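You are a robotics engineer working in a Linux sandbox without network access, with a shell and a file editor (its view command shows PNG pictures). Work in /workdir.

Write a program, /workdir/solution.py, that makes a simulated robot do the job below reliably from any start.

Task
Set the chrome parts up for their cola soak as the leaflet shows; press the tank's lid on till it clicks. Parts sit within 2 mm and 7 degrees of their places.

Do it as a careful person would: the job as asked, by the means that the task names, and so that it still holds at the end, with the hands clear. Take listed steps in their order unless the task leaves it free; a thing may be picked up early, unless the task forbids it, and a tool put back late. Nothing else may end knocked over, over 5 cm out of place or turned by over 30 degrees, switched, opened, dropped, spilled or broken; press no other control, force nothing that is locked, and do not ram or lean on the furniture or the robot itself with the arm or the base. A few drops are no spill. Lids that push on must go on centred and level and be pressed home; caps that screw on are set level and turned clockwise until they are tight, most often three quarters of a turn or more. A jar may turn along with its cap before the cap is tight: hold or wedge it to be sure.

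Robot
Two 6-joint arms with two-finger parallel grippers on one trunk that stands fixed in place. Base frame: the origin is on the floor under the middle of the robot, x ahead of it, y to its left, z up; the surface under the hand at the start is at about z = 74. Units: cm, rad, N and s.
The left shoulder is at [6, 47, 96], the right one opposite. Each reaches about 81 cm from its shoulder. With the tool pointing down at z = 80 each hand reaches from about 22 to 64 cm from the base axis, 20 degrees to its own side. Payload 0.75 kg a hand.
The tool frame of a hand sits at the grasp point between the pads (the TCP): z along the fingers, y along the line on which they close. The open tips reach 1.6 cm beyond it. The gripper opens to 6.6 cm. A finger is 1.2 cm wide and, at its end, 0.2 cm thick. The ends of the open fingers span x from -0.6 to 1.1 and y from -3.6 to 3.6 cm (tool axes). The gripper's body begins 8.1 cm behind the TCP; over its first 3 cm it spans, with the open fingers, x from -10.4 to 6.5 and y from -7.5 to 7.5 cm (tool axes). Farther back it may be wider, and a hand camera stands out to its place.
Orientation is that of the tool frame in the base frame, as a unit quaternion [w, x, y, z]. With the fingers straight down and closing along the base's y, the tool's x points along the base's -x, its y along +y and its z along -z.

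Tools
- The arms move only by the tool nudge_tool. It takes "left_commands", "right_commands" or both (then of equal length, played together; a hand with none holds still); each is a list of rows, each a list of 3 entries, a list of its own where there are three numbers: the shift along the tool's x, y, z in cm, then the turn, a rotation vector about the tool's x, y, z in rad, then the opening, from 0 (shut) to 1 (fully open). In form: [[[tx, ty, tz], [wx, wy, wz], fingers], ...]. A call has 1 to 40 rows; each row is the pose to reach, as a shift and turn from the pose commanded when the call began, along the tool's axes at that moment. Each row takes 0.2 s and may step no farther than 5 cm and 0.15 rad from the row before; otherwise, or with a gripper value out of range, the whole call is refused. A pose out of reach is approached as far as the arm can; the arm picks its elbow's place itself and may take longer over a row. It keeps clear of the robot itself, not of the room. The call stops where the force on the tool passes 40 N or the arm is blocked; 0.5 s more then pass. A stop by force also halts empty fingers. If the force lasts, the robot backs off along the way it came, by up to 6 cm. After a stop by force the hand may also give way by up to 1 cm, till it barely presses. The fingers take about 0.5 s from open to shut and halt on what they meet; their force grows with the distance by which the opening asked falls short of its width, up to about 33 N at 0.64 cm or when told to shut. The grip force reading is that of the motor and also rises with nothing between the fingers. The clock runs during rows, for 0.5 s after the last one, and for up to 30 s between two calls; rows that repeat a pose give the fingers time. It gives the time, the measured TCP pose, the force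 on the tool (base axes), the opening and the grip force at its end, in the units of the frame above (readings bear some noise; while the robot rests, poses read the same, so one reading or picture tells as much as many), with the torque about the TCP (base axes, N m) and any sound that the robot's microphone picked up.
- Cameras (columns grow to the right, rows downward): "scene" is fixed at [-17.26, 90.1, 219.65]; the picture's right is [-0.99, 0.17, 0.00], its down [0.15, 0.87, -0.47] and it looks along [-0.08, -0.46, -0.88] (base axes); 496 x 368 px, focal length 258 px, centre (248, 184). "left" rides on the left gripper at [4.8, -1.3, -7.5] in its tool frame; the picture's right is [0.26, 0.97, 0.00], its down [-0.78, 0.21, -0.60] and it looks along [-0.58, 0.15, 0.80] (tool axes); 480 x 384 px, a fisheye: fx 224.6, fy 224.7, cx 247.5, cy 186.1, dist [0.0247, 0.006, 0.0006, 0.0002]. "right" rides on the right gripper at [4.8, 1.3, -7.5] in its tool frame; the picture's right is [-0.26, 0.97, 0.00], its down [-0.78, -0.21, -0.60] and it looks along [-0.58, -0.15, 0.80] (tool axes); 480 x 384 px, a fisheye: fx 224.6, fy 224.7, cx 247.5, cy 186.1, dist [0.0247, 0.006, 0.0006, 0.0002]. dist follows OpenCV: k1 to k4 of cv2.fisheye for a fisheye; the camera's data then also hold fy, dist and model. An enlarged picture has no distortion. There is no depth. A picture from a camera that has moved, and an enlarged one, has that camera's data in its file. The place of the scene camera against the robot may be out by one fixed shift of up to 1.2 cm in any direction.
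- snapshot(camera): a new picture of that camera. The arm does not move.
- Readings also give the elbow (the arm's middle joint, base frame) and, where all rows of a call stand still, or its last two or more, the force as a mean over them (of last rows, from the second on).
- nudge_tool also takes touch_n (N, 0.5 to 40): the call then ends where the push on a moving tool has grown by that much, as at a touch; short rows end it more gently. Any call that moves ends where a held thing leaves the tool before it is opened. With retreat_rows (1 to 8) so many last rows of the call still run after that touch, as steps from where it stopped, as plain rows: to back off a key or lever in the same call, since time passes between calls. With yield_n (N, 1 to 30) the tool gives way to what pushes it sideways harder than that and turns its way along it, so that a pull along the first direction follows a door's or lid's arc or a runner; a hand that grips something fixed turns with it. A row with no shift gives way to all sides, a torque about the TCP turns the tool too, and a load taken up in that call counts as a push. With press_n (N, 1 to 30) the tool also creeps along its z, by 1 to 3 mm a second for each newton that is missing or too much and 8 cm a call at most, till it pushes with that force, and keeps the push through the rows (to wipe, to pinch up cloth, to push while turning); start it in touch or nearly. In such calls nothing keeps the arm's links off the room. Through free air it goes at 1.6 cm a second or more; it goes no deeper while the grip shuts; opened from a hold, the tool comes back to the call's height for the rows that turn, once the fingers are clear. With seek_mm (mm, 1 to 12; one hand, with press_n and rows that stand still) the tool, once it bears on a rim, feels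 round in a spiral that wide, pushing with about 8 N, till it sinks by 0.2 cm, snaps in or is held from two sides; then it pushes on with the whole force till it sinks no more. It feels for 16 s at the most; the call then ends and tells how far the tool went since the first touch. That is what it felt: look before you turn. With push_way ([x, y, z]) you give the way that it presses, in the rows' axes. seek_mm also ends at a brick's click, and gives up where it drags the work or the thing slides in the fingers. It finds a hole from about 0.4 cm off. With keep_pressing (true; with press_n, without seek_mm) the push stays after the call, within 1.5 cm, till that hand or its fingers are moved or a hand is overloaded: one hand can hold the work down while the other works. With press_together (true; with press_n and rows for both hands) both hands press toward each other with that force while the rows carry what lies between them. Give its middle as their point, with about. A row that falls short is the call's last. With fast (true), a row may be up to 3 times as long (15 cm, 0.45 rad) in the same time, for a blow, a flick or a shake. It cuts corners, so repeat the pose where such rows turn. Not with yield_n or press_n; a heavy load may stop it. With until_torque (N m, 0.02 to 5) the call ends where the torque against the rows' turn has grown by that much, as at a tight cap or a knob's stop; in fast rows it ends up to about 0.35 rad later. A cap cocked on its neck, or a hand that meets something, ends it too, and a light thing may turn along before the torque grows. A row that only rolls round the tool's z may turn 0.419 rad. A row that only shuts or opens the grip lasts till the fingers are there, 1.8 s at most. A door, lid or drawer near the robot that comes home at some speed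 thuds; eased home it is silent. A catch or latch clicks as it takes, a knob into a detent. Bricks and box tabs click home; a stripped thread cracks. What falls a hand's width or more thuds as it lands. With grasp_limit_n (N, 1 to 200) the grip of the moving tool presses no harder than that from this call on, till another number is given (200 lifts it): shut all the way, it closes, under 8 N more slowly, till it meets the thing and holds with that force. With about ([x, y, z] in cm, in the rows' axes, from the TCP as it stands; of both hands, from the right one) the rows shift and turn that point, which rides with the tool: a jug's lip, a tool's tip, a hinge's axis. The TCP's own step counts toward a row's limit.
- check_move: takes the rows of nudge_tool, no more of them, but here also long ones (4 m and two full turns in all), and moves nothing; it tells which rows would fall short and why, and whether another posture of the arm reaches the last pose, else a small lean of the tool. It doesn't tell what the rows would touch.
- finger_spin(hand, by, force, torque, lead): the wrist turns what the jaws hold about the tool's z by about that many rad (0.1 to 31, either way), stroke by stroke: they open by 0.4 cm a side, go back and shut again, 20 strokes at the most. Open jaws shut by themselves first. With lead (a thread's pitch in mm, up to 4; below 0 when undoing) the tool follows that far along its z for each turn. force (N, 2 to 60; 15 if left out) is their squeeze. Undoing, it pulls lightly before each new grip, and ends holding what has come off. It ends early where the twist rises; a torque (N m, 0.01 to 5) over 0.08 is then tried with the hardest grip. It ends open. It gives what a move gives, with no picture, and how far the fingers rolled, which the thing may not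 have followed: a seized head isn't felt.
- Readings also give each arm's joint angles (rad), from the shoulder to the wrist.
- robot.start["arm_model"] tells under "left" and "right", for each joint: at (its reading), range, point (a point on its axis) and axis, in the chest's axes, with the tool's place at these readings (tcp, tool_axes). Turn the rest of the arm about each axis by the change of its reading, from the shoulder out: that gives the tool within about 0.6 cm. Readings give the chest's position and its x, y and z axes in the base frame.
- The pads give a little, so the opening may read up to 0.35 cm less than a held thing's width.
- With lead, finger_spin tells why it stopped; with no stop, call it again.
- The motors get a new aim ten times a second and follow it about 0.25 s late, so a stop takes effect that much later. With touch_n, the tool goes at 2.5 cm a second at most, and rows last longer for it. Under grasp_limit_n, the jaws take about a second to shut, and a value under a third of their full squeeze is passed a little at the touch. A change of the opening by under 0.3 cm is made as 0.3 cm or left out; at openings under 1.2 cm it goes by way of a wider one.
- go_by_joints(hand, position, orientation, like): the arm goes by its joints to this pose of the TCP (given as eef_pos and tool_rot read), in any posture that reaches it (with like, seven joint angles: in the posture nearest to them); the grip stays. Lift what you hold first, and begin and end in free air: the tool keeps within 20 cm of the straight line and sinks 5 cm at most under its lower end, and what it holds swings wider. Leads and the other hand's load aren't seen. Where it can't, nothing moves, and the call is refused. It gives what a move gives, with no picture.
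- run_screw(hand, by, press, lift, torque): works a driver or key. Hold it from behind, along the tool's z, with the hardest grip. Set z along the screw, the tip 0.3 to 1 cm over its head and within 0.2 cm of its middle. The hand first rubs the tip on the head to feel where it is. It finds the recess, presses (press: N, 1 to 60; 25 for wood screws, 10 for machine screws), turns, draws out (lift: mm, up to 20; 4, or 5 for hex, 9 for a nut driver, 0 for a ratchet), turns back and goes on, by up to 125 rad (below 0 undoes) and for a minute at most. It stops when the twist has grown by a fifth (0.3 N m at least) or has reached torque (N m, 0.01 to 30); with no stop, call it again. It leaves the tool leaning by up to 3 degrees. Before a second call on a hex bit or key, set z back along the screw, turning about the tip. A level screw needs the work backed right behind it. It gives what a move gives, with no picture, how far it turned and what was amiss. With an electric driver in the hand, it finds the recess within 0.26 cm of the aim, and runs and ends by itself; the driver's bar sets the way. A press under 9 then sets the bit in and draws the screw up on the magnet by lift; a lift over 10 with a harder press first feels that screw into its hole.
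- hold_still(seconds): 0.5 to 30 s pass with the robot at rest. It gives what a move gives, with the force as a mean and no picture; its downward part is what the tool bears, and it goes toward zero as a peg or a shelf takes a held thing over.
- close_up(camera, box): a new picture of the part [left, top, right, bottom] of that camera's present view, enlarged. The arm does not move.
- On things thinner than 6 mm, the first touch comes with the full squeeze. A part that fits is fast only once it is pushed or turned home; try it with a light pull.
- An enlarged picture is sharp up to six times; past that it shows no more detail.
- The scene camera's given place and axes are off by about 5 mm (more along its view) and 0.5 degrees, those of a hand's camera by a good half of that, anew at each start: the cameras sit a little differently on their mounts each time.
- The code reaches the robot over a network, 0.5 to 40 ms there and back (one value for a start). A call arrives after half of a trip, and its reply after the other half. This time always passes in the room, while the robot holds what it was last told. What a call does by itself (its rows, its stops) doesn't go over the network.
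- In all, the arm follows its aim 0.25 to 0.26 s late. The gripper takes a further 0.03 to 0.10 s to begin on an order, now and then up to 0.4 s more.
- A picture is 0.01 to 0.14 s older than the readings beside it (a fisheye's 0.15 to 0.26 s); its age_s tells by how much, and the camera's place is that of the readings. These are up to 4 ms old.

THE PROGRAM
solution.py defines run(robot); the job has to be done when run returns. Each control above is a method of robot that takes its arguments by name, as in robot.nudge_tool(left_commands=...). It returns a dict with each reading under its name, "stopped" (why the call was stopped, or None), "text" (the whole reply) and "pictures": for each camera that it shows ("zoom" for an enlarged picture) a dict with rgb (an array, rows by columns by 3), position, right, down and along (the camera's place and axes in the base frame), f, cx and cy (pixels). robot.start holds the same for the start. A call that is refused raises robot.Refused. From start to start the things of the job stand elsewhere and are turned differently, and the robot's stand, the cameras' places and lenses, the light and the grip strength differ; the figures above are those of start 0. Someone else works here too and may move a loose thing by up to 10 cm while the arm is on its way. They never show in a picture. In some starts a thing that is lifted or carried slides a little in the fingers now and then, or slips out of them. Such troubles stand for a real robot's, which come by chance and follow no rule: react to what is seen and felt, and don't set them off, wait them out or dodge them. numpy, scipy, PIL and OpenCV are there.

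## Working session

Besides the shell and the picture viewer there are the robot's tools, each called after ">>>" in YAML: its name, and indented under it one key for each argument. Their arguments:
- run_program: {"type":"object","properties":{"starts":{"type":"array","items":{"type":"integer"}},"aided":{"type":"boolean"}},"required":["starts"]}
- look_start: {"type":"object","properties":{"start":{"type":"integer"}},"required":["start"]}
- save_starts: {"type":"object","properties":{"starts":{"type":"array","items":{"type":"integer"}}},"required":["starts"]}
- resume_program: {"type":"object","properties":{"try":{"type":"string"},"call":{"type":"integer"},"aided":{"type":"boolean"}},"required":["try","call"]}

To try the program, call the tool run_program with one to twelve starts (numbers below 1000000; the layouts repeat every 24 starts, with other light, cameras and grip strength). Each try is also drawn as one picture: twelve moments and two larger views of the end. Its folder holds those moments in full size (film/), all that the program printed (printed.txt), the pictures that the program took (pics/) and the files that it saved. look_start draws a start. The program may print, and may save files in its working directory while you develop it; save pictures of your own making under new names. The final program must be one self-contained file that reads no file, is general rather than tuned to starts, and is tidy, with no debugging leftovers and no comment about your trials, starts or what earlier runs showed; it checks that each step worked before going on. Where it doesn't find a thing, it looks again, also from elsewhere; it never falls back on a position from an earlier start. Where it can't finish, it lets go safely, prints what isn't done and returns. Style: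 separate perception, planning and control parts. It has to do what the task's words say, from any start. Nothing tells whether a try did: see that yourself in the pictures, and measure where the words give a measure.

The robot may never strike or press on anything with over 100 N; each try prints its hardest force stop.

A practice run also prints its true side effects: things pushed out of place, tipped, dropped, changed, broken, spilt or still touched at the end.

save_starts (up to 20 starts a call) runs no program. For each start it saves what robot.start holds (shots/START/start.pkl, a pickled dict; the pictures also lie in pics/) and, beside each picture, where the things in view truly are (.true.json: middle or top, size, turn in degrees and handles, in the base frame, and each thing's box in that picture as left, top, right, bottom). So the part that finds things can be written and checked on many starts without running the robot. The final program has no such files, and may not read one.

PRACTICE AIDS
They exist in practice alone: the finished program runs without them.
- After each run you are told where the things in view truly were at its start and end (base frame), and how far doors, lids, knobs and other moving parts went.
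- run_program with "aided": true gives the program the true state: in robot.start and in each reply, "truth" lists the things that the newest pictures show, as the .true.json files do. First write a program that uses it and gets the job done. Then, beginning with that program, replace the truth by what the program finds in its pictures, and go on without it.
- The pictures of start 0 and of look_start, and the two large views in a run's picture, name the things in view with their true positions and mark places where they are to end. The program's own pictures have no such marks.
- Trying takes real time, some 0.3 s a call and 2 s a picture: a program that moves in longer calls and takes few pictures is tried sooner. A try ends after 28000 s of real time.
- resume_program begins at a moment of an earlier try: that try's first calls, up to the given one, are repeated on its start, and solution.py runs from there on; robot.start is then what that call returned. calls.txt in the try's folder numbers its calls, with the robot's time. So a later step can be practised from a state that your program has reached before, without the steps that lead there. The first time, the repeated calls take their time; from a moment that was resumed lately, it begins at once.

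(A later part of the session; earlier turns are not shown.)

>>> run_program:
  starts: [48,49,50,51,52,53,54,55,56,57,58,59]

```text
start 48: the program ran to its end; ended at 871 s after 661 calls; force stops 0; side effects: none; picture: runs/046_start48/film.png
truly, at the start (base frame, cm): yellow soak rack middle [60.8, 24.9, 76.9], turned 136.0 degrees; large chrome rim middle [41.1, 30.7, 75.5], turned -96.0 degrees; large chrome rim middle [39.3, 19.1, 75.5], turned -61.0 degrees; large chrome grille middle [39.2, 25.6, 76.1], turned 170.0 degrees; long chrome bumper middle [35.8, -6.2, 75.7], turned -53.0 degrees; small red funnel middle [45.9, -10.6, 77.1], turned 8.0 degrees; blue tank lid middle [59.8, -22.5, 76.0], turned -90.0 degrees; wooden funnel stand middle [45.3, -20.5, 75.6], turned -90.0 degrees; glass soak tank middle [57.8, 1.0, 77.7], turned -90.0 degrees; shipping label middle [45.5, -43.0, 81.5], turned -90.0 degrees; label feeder middle [48.1, -43.0, 77.7], turned -90.0 degrees
truly, at the end (base frame, cm): yellow soak rack middle [43.9, 7.8, 77.4], turned -76.0 degrees; large chrome rim middle [42.8, 12.3, 76.4], turned -96.0 degrees; large chrome rim middle [45.1, 3.2, 76.4], turned -40.0 degrees; large chrome grille middle [47.4, 8.6, 77.0], turned 104.0 degrees; long chrome bumper middle [40.4, 6.9, 76.8], turned -76.0 degrees; small red funnel middle [44.0, 7.8, 83.5], turned 115.0 degrees; blue tank lid middle [44.0, 7.7, 81.4], turned -76.0 degrees; shipping label middle [45.5, -43.0, 81.5], turned -90.0 degrees; label feeder middle [48.1, -43.0, 77.7], turned -90.0 degrees; brown carton left wall middle [28.0, -59.0, 74.8], turned to 2.0 degrees (shut 90.0, open 0.0); wooden funnel stand middle [45.3, -20.5, 75.6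], turned -90.0 degrees; brown carton left bottom flap middle [19.5, -59.0, 74.8], turned to 0.0 degrees (shut 90.0, open 0.0); brown carton left top flap middle [36.5, -59.0, 74.8], turned to 0.0 degrees (shut 90.0, open 0.0); teal club t-shirt middle [50.5, 54.1, 78.1], its own corners (two of the hem, then the upper outer ends) [[36.9, 58.5, 74.2], [50.5, 55.9, 74.1], [41.9, 46.4, 74.3], [43.5, 62.0, 74.1]], the middle of its top edge [64.4, 53.2, 74.9], 13% lying open; brown carton middle [28.0, -62.5, 74.2], turned -90.0 degrees; brown carton front bottom flap middle [19.1, -62.5, 74.2], turned to 0.0 degrees (shut 90.0, open 0.0)
truly, parts that move: brown carton left wall turns from 90 (shut) to 0 (open) degrees: 2 at the start, 2 to 2 on the way, 2 at the end; brown carton left bottom flap turns from 90 (shut) to 0 (open) degrees: 0 at the start, 0 to 0 on the way, 0 at the end; brown carton left top flap turns from 90 (shut) to 0 (open) degrees: 0 at the start, 0 to 0 on the way, 0 at the end; brown carton front bottom flap turns from 90 (shut) to 0 (open) degrees: 0 at the start, 0 to 0 on the way, 0 at the end; brown carton front top flap turns from 90 (shut) to 0 (open) degrees: 0 at the start, 0 to 0 on the way, 0 at the end
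Trouble: the fingers stand at 0.0 cm and do not hold the rack

start 49: the program ran to its end; ended at 781 s after 648 calls; force stops 0; side effects: none; picture: runs/046_start49/film.png
truly, at the start (base frame, cm): yellow soak rack middle [59.3, 18.5, 76.9], turned -90.0 degrees; large chrome rim middle [49.2, 27.9, 75.5], turned -169.0 degrees; large chrome rim middle [38.7, 18.4, 75.5], turned -177.0 degrees; large chrome grille middle [35.4, -6.1, 75.9], turned 166.0 degrees; long chrome bumper middle [39.2, -13.9, 75.9], turned -26.0 degrees; small red funnel middle [45.3, -25.5, 77.3], turned -90.0 degrees; blue tank lid middle [61.3, -26.5, 76.0], turned 74.0 degrees; wooden funnel stand middle [45.3, -25.5, 75.6], turned -90.0 degrees; glass soak tank middle [57.8, -4.0, 77.7], turned -90.0 degrees; shipping label middle [45.5, -48.0, 81.5], turned -90.0 degrees
truly, at the end (base frame, cm): yellow soak rack middle [44.8, 3.1, 77.4], turned -103.0 degrees; large chrome rim middle [43.7, -1.4, 76.4], turned -78.0 degrees; large chrome rim middle [45.9, 7.7, 76.4], turned 76.0 degrees; large chrome grille middle [48.3, 2.3, 77.0], turned 77.0 degrees; long chrome bumper middle [41.3, 4.0, 76.8], turned -104.0 degrees; small red funnel middle [44.9, 3.2, 83.5], turned 92.0 degrees; blue tank lid middle [44.9, 3.1, 81.4], turned 77.0 degrees; shipping label middle [45.5, -48.0, 81.5], turned -90.0 degrees; wooden funnel stand middle [45.3, -25.6, 75.6], turned -90.0 degrees; label feeder middle [48.1, -48.0, 77.7], turned -90.0 degrees; teal club t-shirt middle [50.4, 49.1, 78.1], its own corners (two of the hem, then the upper outer ends) [[36.9, 53.5, 74.2], [50.5, 50.9, 74.1], [41.9, 41.5, 74.3], [43.5, 57.0, 74.1]], the middle of its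 top edge [64.4, 48.2, 74.9], 13% lying open; brown carton left wall middle [28.0, -64.0, 74.8], turned to 2.0 degrees (shut 90.0, open 0.0); brown carton left bottom flap middle [19.5, -64.0, 74.8], turned to 0.0 degrees (shut 90.0, open 0.0); brown carton left top flap middle [36.5, -64.0, 74.8], turned to 0.0 degrees (shut 90.0, open 0.0); brown carton middle [28.0, -67.5, 74.2], turned -90.0 degrees; brown carton front bottom flap middle [19.1, -67.5, 74.2], turned to 0.0 degrees (shut 90.0, open 0.0)
truly, parts that move: brown carton left wall turns from 90 (shut) to 0 (open) degrees: 2 at the start, 2 to 2 on the way, 2 at the end; brown carton left bottom flap turns from 90 (shut) to 0 (open) degrees: 0 at the start, 0 to 0 on the way, 0 at the end; brown carton left top flap turns from 90 (shut) to 0 (open) degrees: 0 at the start, 0 to 0 on the way, 0 at the end; brown carton front bottom flap turns from 90 (shut) to 0 (open) degrees: 0 at the start, 0 to 0 on the way, 0 at the end; brown carton front top flap turns from 90 (shut) to 0 (open) degrees: 0 at the start, 0 to 0 on the way, 0 at the end

start 50: the program ran to its end; ended at 887 s after 708 calls; force stops 0; side effects: none; picture: runs/046_start50/film.png
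truly, at the start (base frame, cm): yellow soak rack middle [61.8, 17.7, 76.9], turned 178.0 degrees; large chrome rim middle [41.0, 27.3, 75.5], turned 54.0 degrees; large chrome rim middle [45.1, 6.3, 75.5], turned 105.0 degrees; large chrome grille middle [50.3, 22.8, 76.1], turned 93.0 degrees; long chrome bumper middle [35.8, 4.6, 75.8], turned -141.0 degrees; small red funnel middle [35.1, -4.9, 76.5], turned 63.0 degrees; blue tank lid middle [60.9, -29.5, 76.0], turned 72.0 degrees; wooden funnel stand middle [45.3, -25.5, 75.6], turned -90.0 degrees; shipping label middle [45.5, -48.0, 81.5], turned -90.0 degrees; glass soak tank middle [57.8, -4.0, 77.7], turned -90.0 degrees; label feeder middle [48.1, -48.0, 77.7], turned -90.0 degrees; green project board middle [64.8, -4.0, 74.3], turned -90.0 degrees
truly, at the end (base frame, cm): yellow soak rack middle [45.3, 2.5, 77.4], turned -82.0 degrees; large chrome rim middle [46.0, -2.1, 76.4], turned -177.0 degrees; large chrome rim middle [44.7, 7.1, 76.4], turned -37.0 degrees; large chrome grille middle [48.9, 3.0, 77.0], turned -82.0 degrees; long chrome bumper middle [41.8, 1.9, 76.8], turned 98.0 degrees; small red funnel middle [45.3, 2.5, 83.5], turned 10.0 degrees; blue tank lid middle [45.3, 2.5, 81.4], turned 98.0 degrees; shipping label middle [45.5, -48.0, 81.5], turned -90.0 degrees; wooden funnel stand middle [45.3, -25.5, 75.6], turned -90.0 degrees; label feeder middle [48.1, -48.0, 77.7], turned -90.0 degrees; teal club t-shirt middle [50.5, 49.1, 78.1], its own corners (two of the hem, then the upper outer ends) [[36.9, 53.5, 74.2], [50.5, 50.9, 74.1], [41.9, 41.4, 74.3], [43.5, 57.0, 74.1]], the middle of its top edge [64.4, 48.2, 74.9], 13% lying open; brown carton left wall middle [28.0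, -64.0, 74.8], turned to 2.0 degrees (shut 90.0, open 0.0); brown carton left bottom flap middle [19.5, -64.0, 74.8], turned to 0.0 degrees (shut 90.0, open 0.0); brown carton left top flap middle [36.5, -64.0, 74.8], turned to 0.0 degrees (shut 90.0, open 0.0); brown carton middle [28.0, -67.5, 74.2], turned -90.0 degrees; brown carton front bottom flap middle [19.1, -67.5, 74.2], turned to 0.0 degrees (shut 90.0, open 0.0)
truly, parts that move: brown carton left wall turns from 90 (shut) to 0 (open) degrees: 2 at the start, 2 to 2 on the way, 2 at the end; brown carton left bottom flap turns from 90 (shut) to 0 (open) degrees: 0 at the start, 0 to 0 on the way, 0 at the end; brown carton left top flap turns from 90 (shut) to 0 (open) degrees: 0 at the start, 0 to 0 on the way, 0 at the end; brown carton front bottom flap turns from 90 (shut) to 0 (open) degrees: 0 at the start, 0 to 0 on the way, 0 at the end; brown carton front top flap turns from 90 (shut) to 0 (open) degrees: 0 at the start, 0 to 0 on the way, 0 at the end
Trouble: the rack does not show where it should be

start 51: the program ran to its end; ended at 1024 s after 755 calls; force stops 0; side effects: none; picture: runs/046_start51/film.png
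truly, at the start (base frame, cm): yellow soak rack middle [58.1, 18.5, 76.9], turned 92.0 degrees; large chrome rim middle [60.9, 31.0, 75.5], turned 119.0 degrees; large chrome rim middle [47.7, 27.6, 75.5], turned -166.0 degrees; large chrome grille middle [45.6, -10.8, 76.1], turned 104.0 degrees; long chrome bumper middle [39.3, -14.0, 75.9], turned -92.0 degrees; small red funnel middle [37.9, 9.8, 77.1], turned -51.0 degrees; blue tank lid middle [61.1, -24.8, 76.0], turned 93.0 degrees; wooden funnel stand middle [45.3, -20.5, 75.6], turned -90.0 degrees; glass soak tank middle [57.8, 1.0, 77.7], turned -90.0 degrees; shipping label middle [45.5, -43.0, 81.5], turned -90.0 degrees; label feeder middle [48.1, -43.0, 77.7], turned -90.0 degrees; green project board middle [64.8, 1.0, 74.3], turned -90.0 degrees
truly, at the end (base frame, cm): yellow soak rack middle [44.4, 9.9, 77.4], turned -78.0 degrees; large chrome rim middle [43.4, 14.5, 76.4], turned -77.0 degrees; large chrome rim middle [45.4, 5.3, 76.4], turned 143.0 degrees; large chrome grille middle [48.0, 10.7, 77.0], turned -78.0 degrees; long chrome bumper middle [40.9, 9.1, 76.8], turned -77.0 degrees; small red funnel middle [44.4, 9.9, 83.5], turned -22.0 degrees; blue tank lid middle [44.4, 9.9, 81.4], turned 102.0 degrees; shipping label middle [45.5, -43.0, 81.5], turned -90.0 degrees; label feeder middle [48.1, -43.0, 77.7], turned -90.0 degrees; brown carton left wall middle [28.0, -59.0, 74.8], turned to 2.0 degrees (shut 90.0, open 0.0); wooden funnel stand middle [45.3, -20.5, 75.6], turned -90.0 degrees; brown carton left bottom flap middle [19.5, -59.0, 74.8], turned to 0.0 degrees (shut 90.0, open 0.0); brown carton left top flap middle [36.5, -59.0, 74.8], turned to 0.0 degrees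 (shut 90.0, open 0.0); teal club t-shirt middle [50.5, 54.1, 78.1], its own corners (two of the hem, then the upper outer ends) [[36.9, 58.5, 74.2], [50.5, 55.9, 74.1], [41.9, 46.4, 74.3], [43.5, 62.0, 74.1]], the middle of its top edge [64.4, 53.2, 74.9], 13% lying open; brown carton middle [28.0, -62.5, 74.2], turned -90.0 degrees; brown carton front bottom flap middle [19.1, -62.5, 74.2], turned to 0.0 degrees (shut 90.0, open 0.0)
truly, parts that move: brown carton left wall turns from 90 (shut) to 0 (open) degrees: 2 at the start, 2 to 2 on the way, 2 at the end; brown carton left bottom flap turns from 90 (shut) to 0 (open) degrees: 0 at the start, 0 to 0 on the way, 0 at the end; brown carton left top flap turns from 90 (shut) to 0 (open) degrees: 0 at the start, 0 to 0 on the way, 0 at the end; brown carton front bottom flap turns from 90 (shut) to 0 (open) degrees: 0 at the start, 0 to 0 on the way, 0 at the end; brown carton front top flap turns from 90 (shut) to 0 (open) degrees: 0 at the start, 0 to 0 on the way, 0 at the end
Trouble: the rim does not show where it should be

start 52: the program ran to its end; ended at 1031 s after 786 calls; force stops 0; side effects: none; picture: runs/046_start52/film.png
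truly, at the start (base frame, cm): yellow soak rack middle [59.3, 23.5, 76.9], turned -90.0 degrees; large chrome rim middle [50.7, 35.1, 75.5], turned -15.0 degrees; large chrome rim middle [42.4, 20.4, 75.5], turned 116.0 degrees; large chrome grille middle [41.6, 13.6, 76.1], turned 14.0 degrees; long chrome bumper middle [35.9, -2.2, 75.8], turned -153.0 degrees; small red funnel middle [36.6, -16.3, 76.5], turned 47.0 degrees; blue tank lid middle [58.0, -24.4, 76.0], turned -4.0 degrees; wooden funnel stand middle [45.3, -20.5, 75.6], turned -90.0 degrees; glass soak tank middle [57.8, 1.0, 77.7], turned -90.0 degrees; shipping label middle [45.5, -43.0, 81.5], turned -90.0 degrees; label feeder middle [48.1, -43.0, 77.7], turned -90.0 degrees; green project board middle [64.8, 1.0, 74.3], turned -90.0 degrees
truly, at the end (base frame, cm): yellow soak rack middle [44.6, 6.2, 77.4], turned -101.0 degrees; large chrome rim middle [45.5, 10.8, 76.4], turned -102.0 degrees; large chrome rim middle [43.8, 1.6, 76.4], turned -59.0 degrees; large chrome grille middle [48.1, 5.5, 77.0], turned -101.0 degrees; long chrome bumper middle [41.1, 6.9, 76.8], turned 79.0 degrees; small red funnel middle [44.6, 6.3, 83.5], turned -80.0 degrees; blue tank lid middle [44.6, 6.3, 81.4], turned 80.0 degrees; shipping label middle [45.5, -43.0, 81.5], turned -90.0 degrees; label feeder middle [48.1, -43.0, 77.7], turned -90.0 degrees; brown carton left wall middle [28.0, -59.0, 74.8], turned to 2.0 degrees (shut 90.0, open 0.0); wooden funnel stand middle [45.3, -20.5, 75.6], turned -90.0 degrees; brown carton left bottom flap middle [19.5, -59.0, 74.8], turned to 0.0 degrees (shut 90.0, open 0.0); brown carton left top flap middle [36.5, -59.0, 74.8], turned to 0.0 degrees (shut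 90.0, open 0.0); teal club t-shirt middle [50.5, 54.1, 78.1], its own corners (two of the hem, then the upper outer ends) [[36.9, 58.5, 74.2], [50.5, 55.9, 74.1], [41.9, 46.4, 74.3], [43.5, 62.0, 74.1]], the middle of its top edge [64.4, 53.2, 74.9], 13% lying open; brown carton middle [28.0, -62.5, 74.2], turned -90.0 degrees; brown carton front bottom flap middle [19.1, -62.5, 74.2], turned to 0.0 degrees (shut 90.0, open 0.0)
truly, parts that move: brown carton left wall turns from 90 (shut) to 0 (open) degrees: 2 at the start, 2 to 2 on the way, 2 at the end; brown carton left bottom flap turns from 90 (shut) to 0 (open) degrees: 0 at the start, 0 to 0 on the way, 0 at the end; brown carton left top flap turns from 90 (shut) to 0 (open) degrees: 0 at the start, 0 to 0 on the way, 0 at the end; brown carton front bottom flap turns from 90 (shut) to 0 (open) degrees: 0 at the start, 0 to 0 on the way, 0 at the end; brown carton front top flap turns from 90 (shut) to 0 (open) degrees: 0 at the start, 0 to 0 on the way, 0 at the end; brown carton back top flap turns from 90 (shut) to 0 (open) degrees: 0 at the start, 0 to 0 on the way, 0 at the end
Trouble: the lid does not show where it should be
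Trouble: the right arm was stopped on its way: stopped in row 7 (right hand): the held thing left the tool; the commanded pose is now the measured one

start 53: the program ran to its end; ended at 779 s after 669 calls; force stops 0; side effects: none; picture: runs/046_start53/film.png
truly, at the start (base frame, cm): yellow soak rack middle [61.4, 18.3, 76.9], turned -81.0 degrees; large chrome rim middle [41.8, 33.2, 75.3], turned -4.0 degrees; large chrome rim middle [33.4, 21.6, 74.9], turned -74.0 degrees; large chrome grille middle [36.3, 0.3, 75.9], turned -5.0 degrees; long chrome bumper middle [42.2, -14.5, 75.9], turned -32.0 degrees; small red funnel middle [35.4, -28.8, 75.6], turned 82.0 degrees; blue tank lid middle [59.8, -27.5, 76.0], turned -90.0 degrees; wooden funnel stand middle [45.3, -25.5, 75.6], turned -90.0 degrees; glass soak tank middle [57.8, -4.0, 77.7], turned -90.0 degrees; shipping label middle [45.5, -48.0, 81.5], turned -90.0 degrees; green project board middle [64.8, -4.0, 74.3], turned -90.0 degrees; label feeder middle [48.1, -48.0, 77.7], turned -90.0 degrees
truly, at the end (base frame, cm): yellow soak rack middle [44.6, 2.3, 77.4], turned -91.0 degrees; large chrome rim middle [44.6, -2.4, 76.4], turned 163.0 degrees; large chrome rim middle [44.7, 7.0, 76.4], turned -104.0 degrees; large chrome grille middle [48.2, 2.3, 77.0], turned -91.0 degrees; long chrome bumper middle [41.0, 2.4, 76.8], turned -91.0 degrees; small red funnel middle [44.7, 2.3, 83.5], turned -148.0 degrees; blue tank lid middle [44.6, 2.3, 81.4], turned -91.0 degrees; shipping label middle [45.5, -48.0, 81.5], turned -90.0 degrees; wooden funnel stand middle [45.3, -25.5, 75.6], turned -90.0 degrees; label feeder middle [48.1, -48.0, 77.7], turned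 -90.0 degrees; teal club t-shirt middle [50.5, 49.1, 78.1], its own corners (two of the hem, then the upper outer ends) [[36.9, 53.5, 74.2], [50.5, 50.9, 74.1], [41.9, 41.4, 74.3], [43.5, 57.0, 74.1]], the middle of its top edge [64.4, 48.2, 74.9], 13% lying open; brown carton left wall middle [28.0, -64.0, 74.8], turned to 2.0 degrees (shut 90.0, open 0.0); brown carton left bottom flap middle [19.5, -64.0, 74.8], turned to 0.0 degrees (shut 90.0, open 0.0); brown carton left top flap middle [36.5, -64.0, 74.8], turned to 0.0 degrees (shut 90.0, open 0.0); brown carton middle [28.0, -67.5, 74.2], turned -90.0 degrees; brown carton front bottom flap middle [19.1, -67.5, 74.2], turned to 0.0 degrees (shut 90.0, open 0.0)
truly, parts that move: brown carton left wall turns from 90 (shut) to 0 (open) degrees: 2 at the start, 2 to 2 on the way, 2 at the end; brown carton left bottom flap turns from 90 (shut) to 0 (open) degrees: 0 at the start, 0 to 0 on the way, 0 at the end; brown carton left top flap turns from 90 (shut) to 0 (open) degrees: 0 at the start, 0 to 0 on the way, 0 at the end; brown carton front bottom flap turns from 90 (shut) to 0 (open) degrees: 0 at the start, 0 to 0 on the way, 0 at the end; brown carton front top flap turns from 90 (shut) to 0 (open) degrees: 0 at the start, 0 to 0 on the way, 0 at the end

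start 54: the program ran to its end; ended at 906 s after 717 calls; force stops 0; side effects: none; picture: runs/046_start54/film.png
truly, at the start (base frame, cm): yellow soak rack middle [59.3, 23.5, 76.9], turned -90.0 degrees; large chrome rim middle [42.9, 28.2, 75.5], turned -135.0 degrees; large chrome grille middle [31.4, -2.0, 75.5], turned -108.0 degrees; long chrome bumper middle [41.2, -4.9, 75.9], turned 149.0 degrees; small red funnel middle [37.1, -23.7, 76.5], turned -119.0 degrees; blue tank lid middle [59.8, -22.5, 76.0], turned -90.0 degrees; wooden funnel stand middle [45.3, -20.5, 75.6], turned -90.0 degrees; shipping label middle [45.5, -43.0, 81.5], turned -90.0 degrees; label feeder middle [48.1, -43.0, 77.7], turned -90.0 degrees; glass soak tank middle [57.8, 1.0, 77.7], turned -90.0 degrees
truly, at the end (base frame, cm): yellow soak rack middle [43.9, 7.9, 77.4], turned -100.0 degrees; large chrome rim middle [44.7, 12.5, 76.4], turned 136.0 degrees; large chrome rim middle [43.1, 3.3, 76.4], turned 49.0 degrees; large chrome grille middle [47.4, 7.3, 77.0], turned -100.0 degrees; long chrome bumper middle [40.3, 8.6, 76.8], turned -100.0 degrees; small red funnel middle [43.8, 7.8, 83.5], turned 47.0 degrees; blue tank lid middle [43.8, 7.8, 81.4], turned -100.0 degrees; shipping label middle [45.5, -43.0, 81.5], turned -90.0 degrees; label feeder middle [48.1, -43.0, 77.7], turned -90.0 degrees; wooden funnel stand middle [45.3, -20.5, 75.6], turned -90.0 degrees; brown carton left wall middle [28.0, -59.0, 74.8], turned to 2.0 degrees (shut 90.0, open 0.0); brown carton left bottom flap middle [19.5, -59.0, 74.8], turned to 0.0 degrees (shut 90.0, open 0.0); brown carton left top flap middle [36.5, -59.0, 74.8], turned to 0.0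 degrees (shut 90.0, open 0.0); teal club t-shirt middle [50.5, 54.1, 78.1], its own corners (two of the hem, then the upper outer ends) [[36.9, 58.5, 74.2], [50.5, 55.9, 74.1], [41.9, 46.4, 74.3], [43.5, 62.0, 74.1]], the middle of its top edge [64.4, 53.2, 74.9], 13% lying open; brown carton middle [28.0, -62.5, 74.2], turned -90.0 degrees; brown carton front bottom flap middle [19.1, -62.5, 74.2], turned to 0.0 degrees (shut 90.0, open 0.0)
truly, parts that move: brown carton left wall turns from 90 (shut) to 0 (open) degrees: 2 at the start, 2 to 2 on the way, 2 at the end; brown carton left bottom flap turns from 90 (shut) to 0 (open) degrees: 0 at the start, 0 to 0 on the way, 0 at the end; brown carton left top flap turns from 90 (shut) to 0 (open) degrees: 0 at the start, 0 to 0 on the way, 0 at the end; brown carton front bottom flap turns from 90 (shut) to 0 (open) degrees: 0 at the start, 0 to 0 on the way, 0 at the end; brown carton front top flap turns from 90 (shut) to 0 (open) degrees: 0 at the start, 0 to 0 on the way, 0 at the end
Trouble: the right arm was stopped on its way: stopped in row 5 (right hand): the held thing left the tool; the commanded pose is now the measured one

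start 55: the program ran to its end; ended at 752 s after 608 calls; force stops 0; side effects: none; picture: runs/046_start55/film.png
truly, at the start (base frame, cm): yellow soak rack middle [59.3, 23.5, 76.9], turned -90.0 degrees; large chrome rim middle [49.7, 28.3, 75.5], turned 20.0 degrees; large chrome rim middle [62.8, 12.7, 75.5], turned 5.0 degrees; large chrome grille middle [30.2, 22.5, 75.5], turned -90.0 degrees; long chrome bumper middle [44.3, -8.9, 75.9], turned -166.0 degrees; small red funnel middle [38.3, 0.4, 77.1], turned -80.0 degrees; blue tank lid middle [58.5, -22.5, 76.0], turned 1.0 degrees; wooden funnel stand middle [45.3, -20.5, 75.6], turned -90.0 degrees; shipping label middle [45.5, -43.0, 81.5], turned -90.0 degrees; label feeder middle [48.1, -43.0, 77.7], turned -90.0 degrees; glass soak tank middle [57.8, 1.0, 77.7], turned -90.0 degrees
truly, at the end (base frame, cm): yellow soak rack middle [47.1, 7.2, 77.4], turned -77.0 degrees; large chrome rim middle [46.1, 11.8, 76.4], turned -38.0 degrees; large chrome rim middle [48.1, 2.6, 76.4], turned -27.0 degrees; large chrome grille middle [50.5, 8.0, 77.0], turned 103.0 degrees; long chrome bumper middle [43.6, 6.3, 76.8], turned -77.0 degrees; small red funnel middle [47.2, 7.2, 83.5], turned -146.0 degrees; blue tank lid middle [47.1, 7.2, 81.4], turned 103.0 degrees; shipping label middle [45.5, -43.0, 81.5], turned -90.0 degrees; label feeder middle [48.1, -43.0, 77.7], turned -90.0 degrees; brown carton left wall middle [28.0, -59.0, 74.8], turned to 2.0 degrees (shut 90.0, open 0.0); brown carton left bottom flap middle [19.5, -59.0, 74.8], turned to 0.0 degrees (shut 90.0, open 0.0); wooden funnel stand middle [45.3, -20.5, 75.6], turned -90.0 degrees; brown carton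 left top flap middle [36.5, -59.0, 74.8], turned to 0.0 degrees (shut 90.0, open 0.0); teal club t-shirt middle [50.5, 54.1, 78.1], its own corners (two of the hem, then the upper outer ends) [[36.9, 58.5, 74.2], [50.5, 55.9, 74.1], [41.9, 46.4, 74.3], [43.5, 62.0, 74.1]], the middle of its top edge [64.4, 53.2, 74.9], 13% lying open; brown carton middle [28.0, -62.5, 74.2], turned -90.0 degrees; brown carton front bottom flap middle [19.1, -62.5, 74.2], turned to 0.0 degrees (shut 90.0, open 0.0)
truly, parts that move: brown carton left wall turns from 90 (shut) to 0 (open) degrees: 2 at the start, 2 to 2 on the way, 2 at the end; brown carton left bottom flap turns from 90 (shut) to 0 (open) degrees: 0 at the start, 0 to 0 on the way, 0 at the end; brown carton left top flap turns from 90 (shut) to 0 (open) degrees: 0 at the start, 0 to 0 on the way, 0 at the end; brown carton front bottom flap turns from 90 (shut) to 0 (open) degrees: 0 at the start, 0 to 0 on the way, 0 at the end; brown carton front top flap turns from 90 (shut) to 0 (open) degrees: 0 at the start, 0 to 0 on the way, 0 at the end

start 56: the program ran to its end; ended at 1001 s after 818 calls; force stops 0; side effects: none; picture: runs/046_start56/film.png
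truly, at the start (base frame, cm): yellow soak rack middle [35.4, 12.3, 76.7], turned 94.0 degrees; large chrome rim middle [40.0, 28.2, 75.5], turned 76.0 degrees; large chrome rim middle [61.5, 14.4, 75.5], turned 45.0 degrees; large chrome grille middle [43.2, -4.4, 76.1], turned -77.0 degrees; long chrome bumper middle [38.2, -10.9, 75.9], turned 104.0 degrees; small red funnel middle [36.8, -24.9, 76.5], turned 156.0 degrees; blue tank lid middle [61.0, -23.3, 76.0], turned 179.0 degrees; wooden funnel stand middle [45.3, -25.5, 75.6], turned -90.0 degrees; glass soak tank middle [57.8, -4.0, 77.7], turned -90.0 degrees; shipping label middle [45.5, -48.0, 81.5], turned -90.0 degrees
truly, at the end (base frame, cm): yellow soak rack middle [44.1, -7.8, 77.4], turned -80.0 degrees; large chrome rim middle [43.2, -3.2, 76.4], turned -44.0 degrees; large chrome rim middle [45.0, -12.4, 76.4], turned -18.0 degrees; large chrome grille middle [47.7, -7.1, 77.0], turned -80.0 degrees; long chrome bumper middle [40.6, -8.5, 76.8], turned -79.0 degrees; small red funnel middle [44.1, -7.8, 83.5], turned 5.0 degrees; blue tank lid middle [44.1, -7.9, 81.4], turned -80.0 degrees; shipping label middle [45.5, -48.0, 81.5], turned -90.0 degrees; wooden funnel stand middle [45.3, -25.5, 75.6], turned -90.0 degrees; label feeder middle [48.1, -48.0, 77.7], turned -90.0 degrees; teal club t-shirt middle [50.5, 49.1, 78.1], its own corners (two of the hem, then the upper outer ends) [[36.9, 53.5, 74.2], [50.5, 50.9, 74.1], [41.9, 41.4, 74.3], [43.5, 57.0, 74.1]], the middle of its top edge [64.4, 48.2, 74.9], 13% lying open; brown carton left wall middle [28.0, -64.0, 74.8], turned to 2.0 degrees (shut 90.0, open 0.0); brown carton left bottom flap middle [19.5, -64.0, 74.8],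 turned to 0.0 degrees (shut 90.0, open 0.0); brown carton left top flap middle [36.5, -64.0, 74.8], turned to 0.0 degrees (shut 90.0, open 0.0); brown carton middle [28.0, -67.5, 74.2], turned -90.0 degrees; glass soak tank middle [44.1, -7.9, 77.7], turned -80.0 degrees
truly, parts that move: brown carton left wall turns from 90 (shut) to 0 (open) degrees: 2 at the start, 2 to 2 on the way, 2 at the end; brown carton left bottom flap turns from 90 (shut) to 0 (open) degrees: 0 at the start, 0 to 0 on the way, 0 at the end; brown carton left top flap turns from 90 (shut) to 0 (open) degrees: 0 at the start, 0 to 0 on the way, 0 at the end; brown carton front bottom flap turns from 90 (shut) to 0 (open) degrees: 0 at the start, 0 to 0 on the way, 0 at the end; brown carton front top flap turns from 90 (shut) to 0 (open) degrees: 0 at the start, 0 to 0 on the way, 0 at the end
Trouble: the rim does not show where it should be

start 57: the program did not end by itself; ended at 122 s after 70 calls; force stops 0; side effects: none; picture: runs/046_start57/film.png
truly, at the start (base frame, cm): yellow soak rack middle [60.8, 25.1, 76.9], turned -115.0 degrees; large chrome rim middle [52.4, 41.7, 75.5], turned -89.0 degrees; large chrome rim middle [29.5, 13.4, 74.9], turned 142.0 degrees; large chrome grille middle [42.1, -2.9, 76.1], turned 172.0 degrees; long chrome bumper middle [34.7, -15.2, 74.7], turned -107.0 degrees; small red funnel middle [38.6, 6.9, 77.1], turned 81.0 degrees; blue tank lid middle [59.0, -15.4, 76.0], turned -108.0 degrees; wooden funnel stand middle [45.3, -15.5, 75.6], turned -90.0 degrees; shipping label middle [45.5, -38.0, 81.5], turned -90.0 degrees; label feeder middle [48.1, -38.0, 77.7], turned -90.0 degrees; glass soak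 tank middle [57.8, 6.0, 77.7], turned -90.0 degrees
truly, at the end (base frame, cm): yellow soak rack middle [60.8, 25.1, 76.9], turned -115.0 degrees; large chrome rim middle [52.4, 41.7, 75.5], turned -89.0 degrees; large chrome rim middle [29.5, 13.4, 74.9], turned 142.0 degrees; large chrome grille middle [42.1, -2.9, 76.1], turned 172.0 degrees; long chrome bumper middle [34.7, -15.2, 74.7], turned -107.0 degrees; small red funnel middle [38.6, 6.9, 77.1], turned 81.0 degrees; blue tank lid middle [59.0, -15.4, 76.0], turned -108.0 degrees; wooden funnel stand middle [45.3, -15.5, 75.6], turned -90.0 degrees; shipping label middle [45.5, -38.0, 81.5], turned -90.0 degrees; label feeder middle [48.1, -38.0, 77.7], turned -90.0 degrees; glass soak tank middle [57.8, 6.0, 77.7], turned -90.0 degrees; green project board middle [64.8, 6.0, 74.3], turned -90.0 degrees; teal club t-shirt middle [50.5, 59.1, 78.1], its own corners (two of the hem, then the upper outer ends) [[36.9, 63.5, 74.2], [50.5, 60.9, 74.1], [41.9, 51.4, 74.3], [43.5, 67.0, 74.1]], the middle of its top edge [64.4, 58.2, 74.9], 13% lying open; brown carton left top flap middle [36.5, -54.0, 74.8], turned to 0.0 degrees (shut 90.0, open 0.0); blue rim set box middle [48.0, -52.5, 75.5], turned -90.0 degrees; brown carton left wall middle [28.0, -54.0, 74.8], turned to 2.0 degrees (shut 90.0, open 0.0)
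truly, parts that move: brown carton left wall turns from 90 (shut) to 0 (open) degrees: 2 at the start, 2 to 2 on the way, 2 at the end; brown carton left bottom flap turns from 90 (shut) to 0 (open) degrees: 0 at the start, 0 to 0 on the way, 0 at the end; brown carton left top flap turns from 90 (shut) to 0 (open) degrees: 0 at the start, 0 to 0 on the way, 0 at the end; brown carton front bottom flap turns from 90 (shut) to 0 (open) degrees: 0 at the start, 0 to 0 on the way, 0 at the end; brown carton front top flap turns from 90 (shut) to 0 (open) degrees: 0 at the start, 0 to 0 on the way, 0 at the end

start 58: the program ran to its end; ended at 923 s after 702 calls; force stops 0; side effects: none; picture: runs/046_start58/film.png
truly, at the start (base frame, cm): yellow soak rack middle [35.4, 11.7, 76.7], turned 88.0 degrees; large chrome rim middle [49.0, 30.5, 75.5], turned -78.0 degrees; large chrome rim middle [36.3, -6.6, 75.2], turned 12.0 degrees; large chrome grille middle [55.8, 17.3, 76.1], turned 76.0 degrees; long chrome bumper middle [36.5, -17.1, 75.8], turned -67.0 degrees; small red funnel middle [44.8, -0.3, 77.1], turned -7.0 degrees; blue tank lid middle [58.9, -21.7, 76.0], turned 76.0 degrees; shipping label middle [45.5, -43.0, 81.5], turned -90.0 degrees; wooden funnel stand middle [45.3, -20.5, 75.6], turned -90.0 degrees; label feeder middle [48.1, -43.0, 77.7], turned -90.0 degrees; blue rim set box middle [48.0, -57.5, 75.5], turned -90.0 degrees; brown carton left top flap middle [36.5, -59.0, 74.8], turned to 0.0 degrees (shut 90.0, open 0.0); brown carton left wall middle [28.0, -59.0, 74.8], turned to 2.0 degrees (shut 90.0, open 0.0); brown carton front top flap middle [36.9, -62.5, 74.2], turned to 0.0 degrees (shut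 90.0, open 0.0); glass soak tank middle [57.8, 1.0, 77.7], turned -90.0 degrees; brown carton middle [28.0, -62.5, 74.2], turned -90.0 degrees
truly, at the end (base frame, cm): yellow soak rack middle [44.5, 4.2, 77.4], turned -101.0 degrees; large chrome rim middle [45.3, 8.8, 76.4], turned -179.0 degrees; large chrome rim middle [43.6, -0.4, 76.4], turned 31.0 degrees; large chrome grille middle [48.0, 3.5, 77.0], turned 79.0 degrees; long chrome bumper middle [41.0, 4.8, 76.8], turned 79.0 degrees; small red funnel middle [44.6, 4.2, 83.5], turned 18.0 degrees; blue tank lid middle [44.5, 4.2, 81.4], turned 79.0 degrees; shipping label middle [45.5, -43.0, 81.5], turned -90.0 degrees; label feeder middle [48.1, -43.0, 77.7], turned -90.0 degrees; brown carton left wall middle [28.0, -59.0, 74.8], turned to 2.0 degrees (shut 90.0, open 0.0); brown carton left bottom flap middle [19.5, -59.0, 74.8], turned to 0.0 degrees (shut 90.0, open 0.0); wooden funnel stand middle [45.3, -20.5, 75.6], turned -90.0 degrees; brown carton left top flap middle [36.5, -59.0, 74.8], turned to 0.0 degrees (shut 90.0, open 0.0); brown carton middle [28.0, -62.5, 74.2], turned -90.0 degrees; teal club t-shirt middle [50.5, 54.1, 78.1], its own corners (two of the hem, then the upper outer ends) [[36.9, 58.5, 74.2], [50.5, 55.9, 74.1], [41.9, 46.4, 74.3], [43.5, 62.0, 74.1]], the middle of its top edge [64.4, 53.2, 74.9], 13% lying open; brown carton front bottom flap middle [19.1, -62.5, 74.2], turned to 0.0 degrees (shut 90.0, open 0.0)
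truly, parts that move: brown carton left top flap turns from 90 (shut) to 0 (open) degrees: 0 at the start, 0 to 0 on the way, 0 at the end; brown carton left wall turns from 90 (shut) to 0 (open) degrees: 2 at the start, 2 to 2 on the way, 2 at the end; brown carton front top flap turns from 90 (shut) to 0 (open) degrees: 0 at the start, 0 to 0 on the way, 0 at the end; brown carton left bottom flap turns from 90 (shut) to 0 (open) degrees: 0 at the start, 0 to 0 on the way, 0 at the end; brown carton front bottom flap turns from 90 (shut) to 0 (open) degrees: 0 at the start, 0 to 0 on the way, 0 at the end
Trouble: the rack does not show where it should be

start 59: the program ran to its end; ended at 1481 s after 1155 calls; force stops 0; side effects: none; picture: runs/046_start59/film.png
truly, at the start (base frame, cm): yellow soak rack middle [60.5, 32.2, 76.9], turned -117.0 degrees; large chrome rim middle [41.7, 39.9, 75.5], turned 5.0 degrees; large chrome rim middle [45.4, -2.8, 75.5], turned 166.0 degrees; large chrome grille middle [36.1, 2.7, 75.5], turned 74.0 degrees; long chrome bumper middle [38.8, -9.0, 75.9], turned -173.0 degrees; small red funnel middle [38.2, -18.6, 77.1], turned -96.0 degrees; blue tank lid middle [59.8, -17.5, 76.0], turned -90.0 degrees; wooden funnel stand middle [45.3, -15.5, 75.6], turned -90.0 degrees; shipping label middle [45.5, -38.0, 81.5], turned -90.0 degrees; glass soak tank middle [57.8, 6.0, 77.7], turned -90.0 degrees; label feeder middle [48.1, -38.0, 77.7], turned -90.0 degrees; green project board middle [64.8, 6.0, 74.3], turned -90.0 degrees
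truly, at the end (base frame, cm): yellow soak rack middle [44.0, -1.9, 77.4], turned -78.0 degrees; large chrome rim middle [43.0, 2.7, 76.4], turned -53.0 degrees; large chrome rim middle [44.9, -6.5, 76.4], turned -24.0 degrees; large chrome grille middle [47.5, -1.1, 77.0], turned 102.0 degrees; long chrome bumper middle [40.5, -2.6, 76.8], turned -78.0 degrees; small red funnel middle [44.0, -1.8, 83.5], turned 69.0 degrees; blue tank lid middle [43.9, -1.8, 81.4], turned -78.0 degrees; shipping label middle [45.5, -38.0, 81.5], turned -90.0 degrees; brown carton left wall middle [28.0, -54.0, 74.8], turned to 2.0 degrees (shut 90.0, open 0.0); label feeder middle [48.1, -38.0, 77.7], turned -90.0 degrees; brown carton left bottom flap middle [19.5, -54.0, 74.8], turned to 0.0 degrees (shut 90.0, open 0.0); brown carton left top flap middle [36.5, -54.0, 74.8], turned to 0.0 degrees (shut 90.0, open 0.0); brown carton middle [28.0, -57.5, 74.2], turned -90.0 degrees; brown carton front bottom flap middle [19.1, -57.5, 74.2], turned to 0.0 degrees (shut 90.0, open 0.0); brown carton front top flap middle [36.9, -57.5, 74.2], turned to 0.0 degrees (shut 90.0, open 0.0); blue rim set box middle [48.0, -52.5, 75.5], turned -90.0 degrees
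truly, parts that move: brown carton left wall turns from 90 (shut) to 0 (open) degrees: 2 at the start, 2 to 2 on the way, 2 at the end; brown carton left bottom flap turns from 90 (shut) to 0 (open) degrees: 0 at the start, 0 to 0 on the way, 0 at the end; brown carton left top flap turns from 90 (shut) to 0 (open) degrees: 0 at the start, 0 to 0 on the way, 0 at the end; brown carton front bottom flap turns from 90 (shut) to 0 (open) degrees: 0 at the start, 0 to 0 on the way, 0 at the end; brown carton front top flap turns from 90 (shut) to 0 (open) degrees: 0 at the start, 0 to 0 on the way, 0 at the end; brown carton back wall turns from 90 (shut) to 0 (open) degrees: 178 at the start, 178 to 178 on the way, 178 at the end
Trouble: the rim does not show where it should be
Trouble: the fingers stand at 0.0 cm and do not hold the bumper
Trouble: the fingers stand at 0.0 cm and do not hold the bumper
```

```bash
cd /workdir && ls -la runs/046_start57 && cat runs/046_start57/printed.txt; tail -8 runs/046_start57/calls.txt | cut -c1-250; ls -la --time-style=full-iso runs/046_start57/pics | tail -8; for s in 56 58 59; do ls -la --time-style=full-iso runs/046_start$s/calls.txt; done
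```

```text
total 1404
drwxr-xr-x   4 agent agent    4096 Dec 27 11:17 .
drwxr-xr-x 173 agent agent    4096 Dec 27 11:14 ..
-rw-r--r--   1 agent agent    1426 Jan  1  1970 calls.txt
drwxr-xr-x   2 agent agent    4096 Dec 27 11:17 film
-rw-r--r--   1 agent agent 1277113 Jan  1  1970 film.png
drwxr-xr-x   2 agent agent    4096 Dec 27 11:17 pics
-rw-r--r--   1 agent agent       0 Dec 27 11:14 printed.txt
-rw-r--r--   1 agent agent  137113 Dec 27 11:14 solution.py
63 110.3 s close_up
64 111.3 s nudge_tool
65 116.5 s nudge_tool
66 120.0 s nudge_tool
67 121.0 s nudge_tool
68 122.0 s hold_still
69 122.0 s snapshot
70 122.0 s close_up
-rw-r--r-- 1 agent agent    269 1970-01-01 00:00:00.000000000 +0000 074_left.json
-rw-r--r-- 1 agent agent 293495 1970-01-01 00:00:00.000000000 +0000 074_left.png
-rw-r--r-- 1 agent agent    195 1970-01-01 00:00:00.000000000 +0000 075_zoom.json
-rw-r--r-- 1 agent agent 325556 1970-01-01 00:00:00.000000000 +0000 075_zoom.png
-rw-r--r-- 1 agent agent    270 1970-01-01 00:00:00.000000000 +0000 082_right.json
-rw-r--r-- 1 agent agent 262359 1970-01-01 00:00:00.000000000 +0000 082_right.png
-rw-r--r-- 1 agent agent    196 1970-01-01 00:00:00.000000000 +0000 083_zoom.json
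-rw-r--r-- 1 agent agent 274240 1970-01-01 00:00:00.000000000 +0000 083_zoom.png
-rw-r--r-- 1 agent agent 18820 1970-01-01 00:00:00.000000000 +0000 runs/046_start56/calls.txt
-rw-r--r-- 1 agent agent 16126 1970-01-01 00:00:00.000000000 +0000 runs/046_start58/calls.txt
-rw-r--r-- 1 agent agent 27137 1970-01-01 00:00:00.000000000 +0000 runs/046_start59/calls.txt
```

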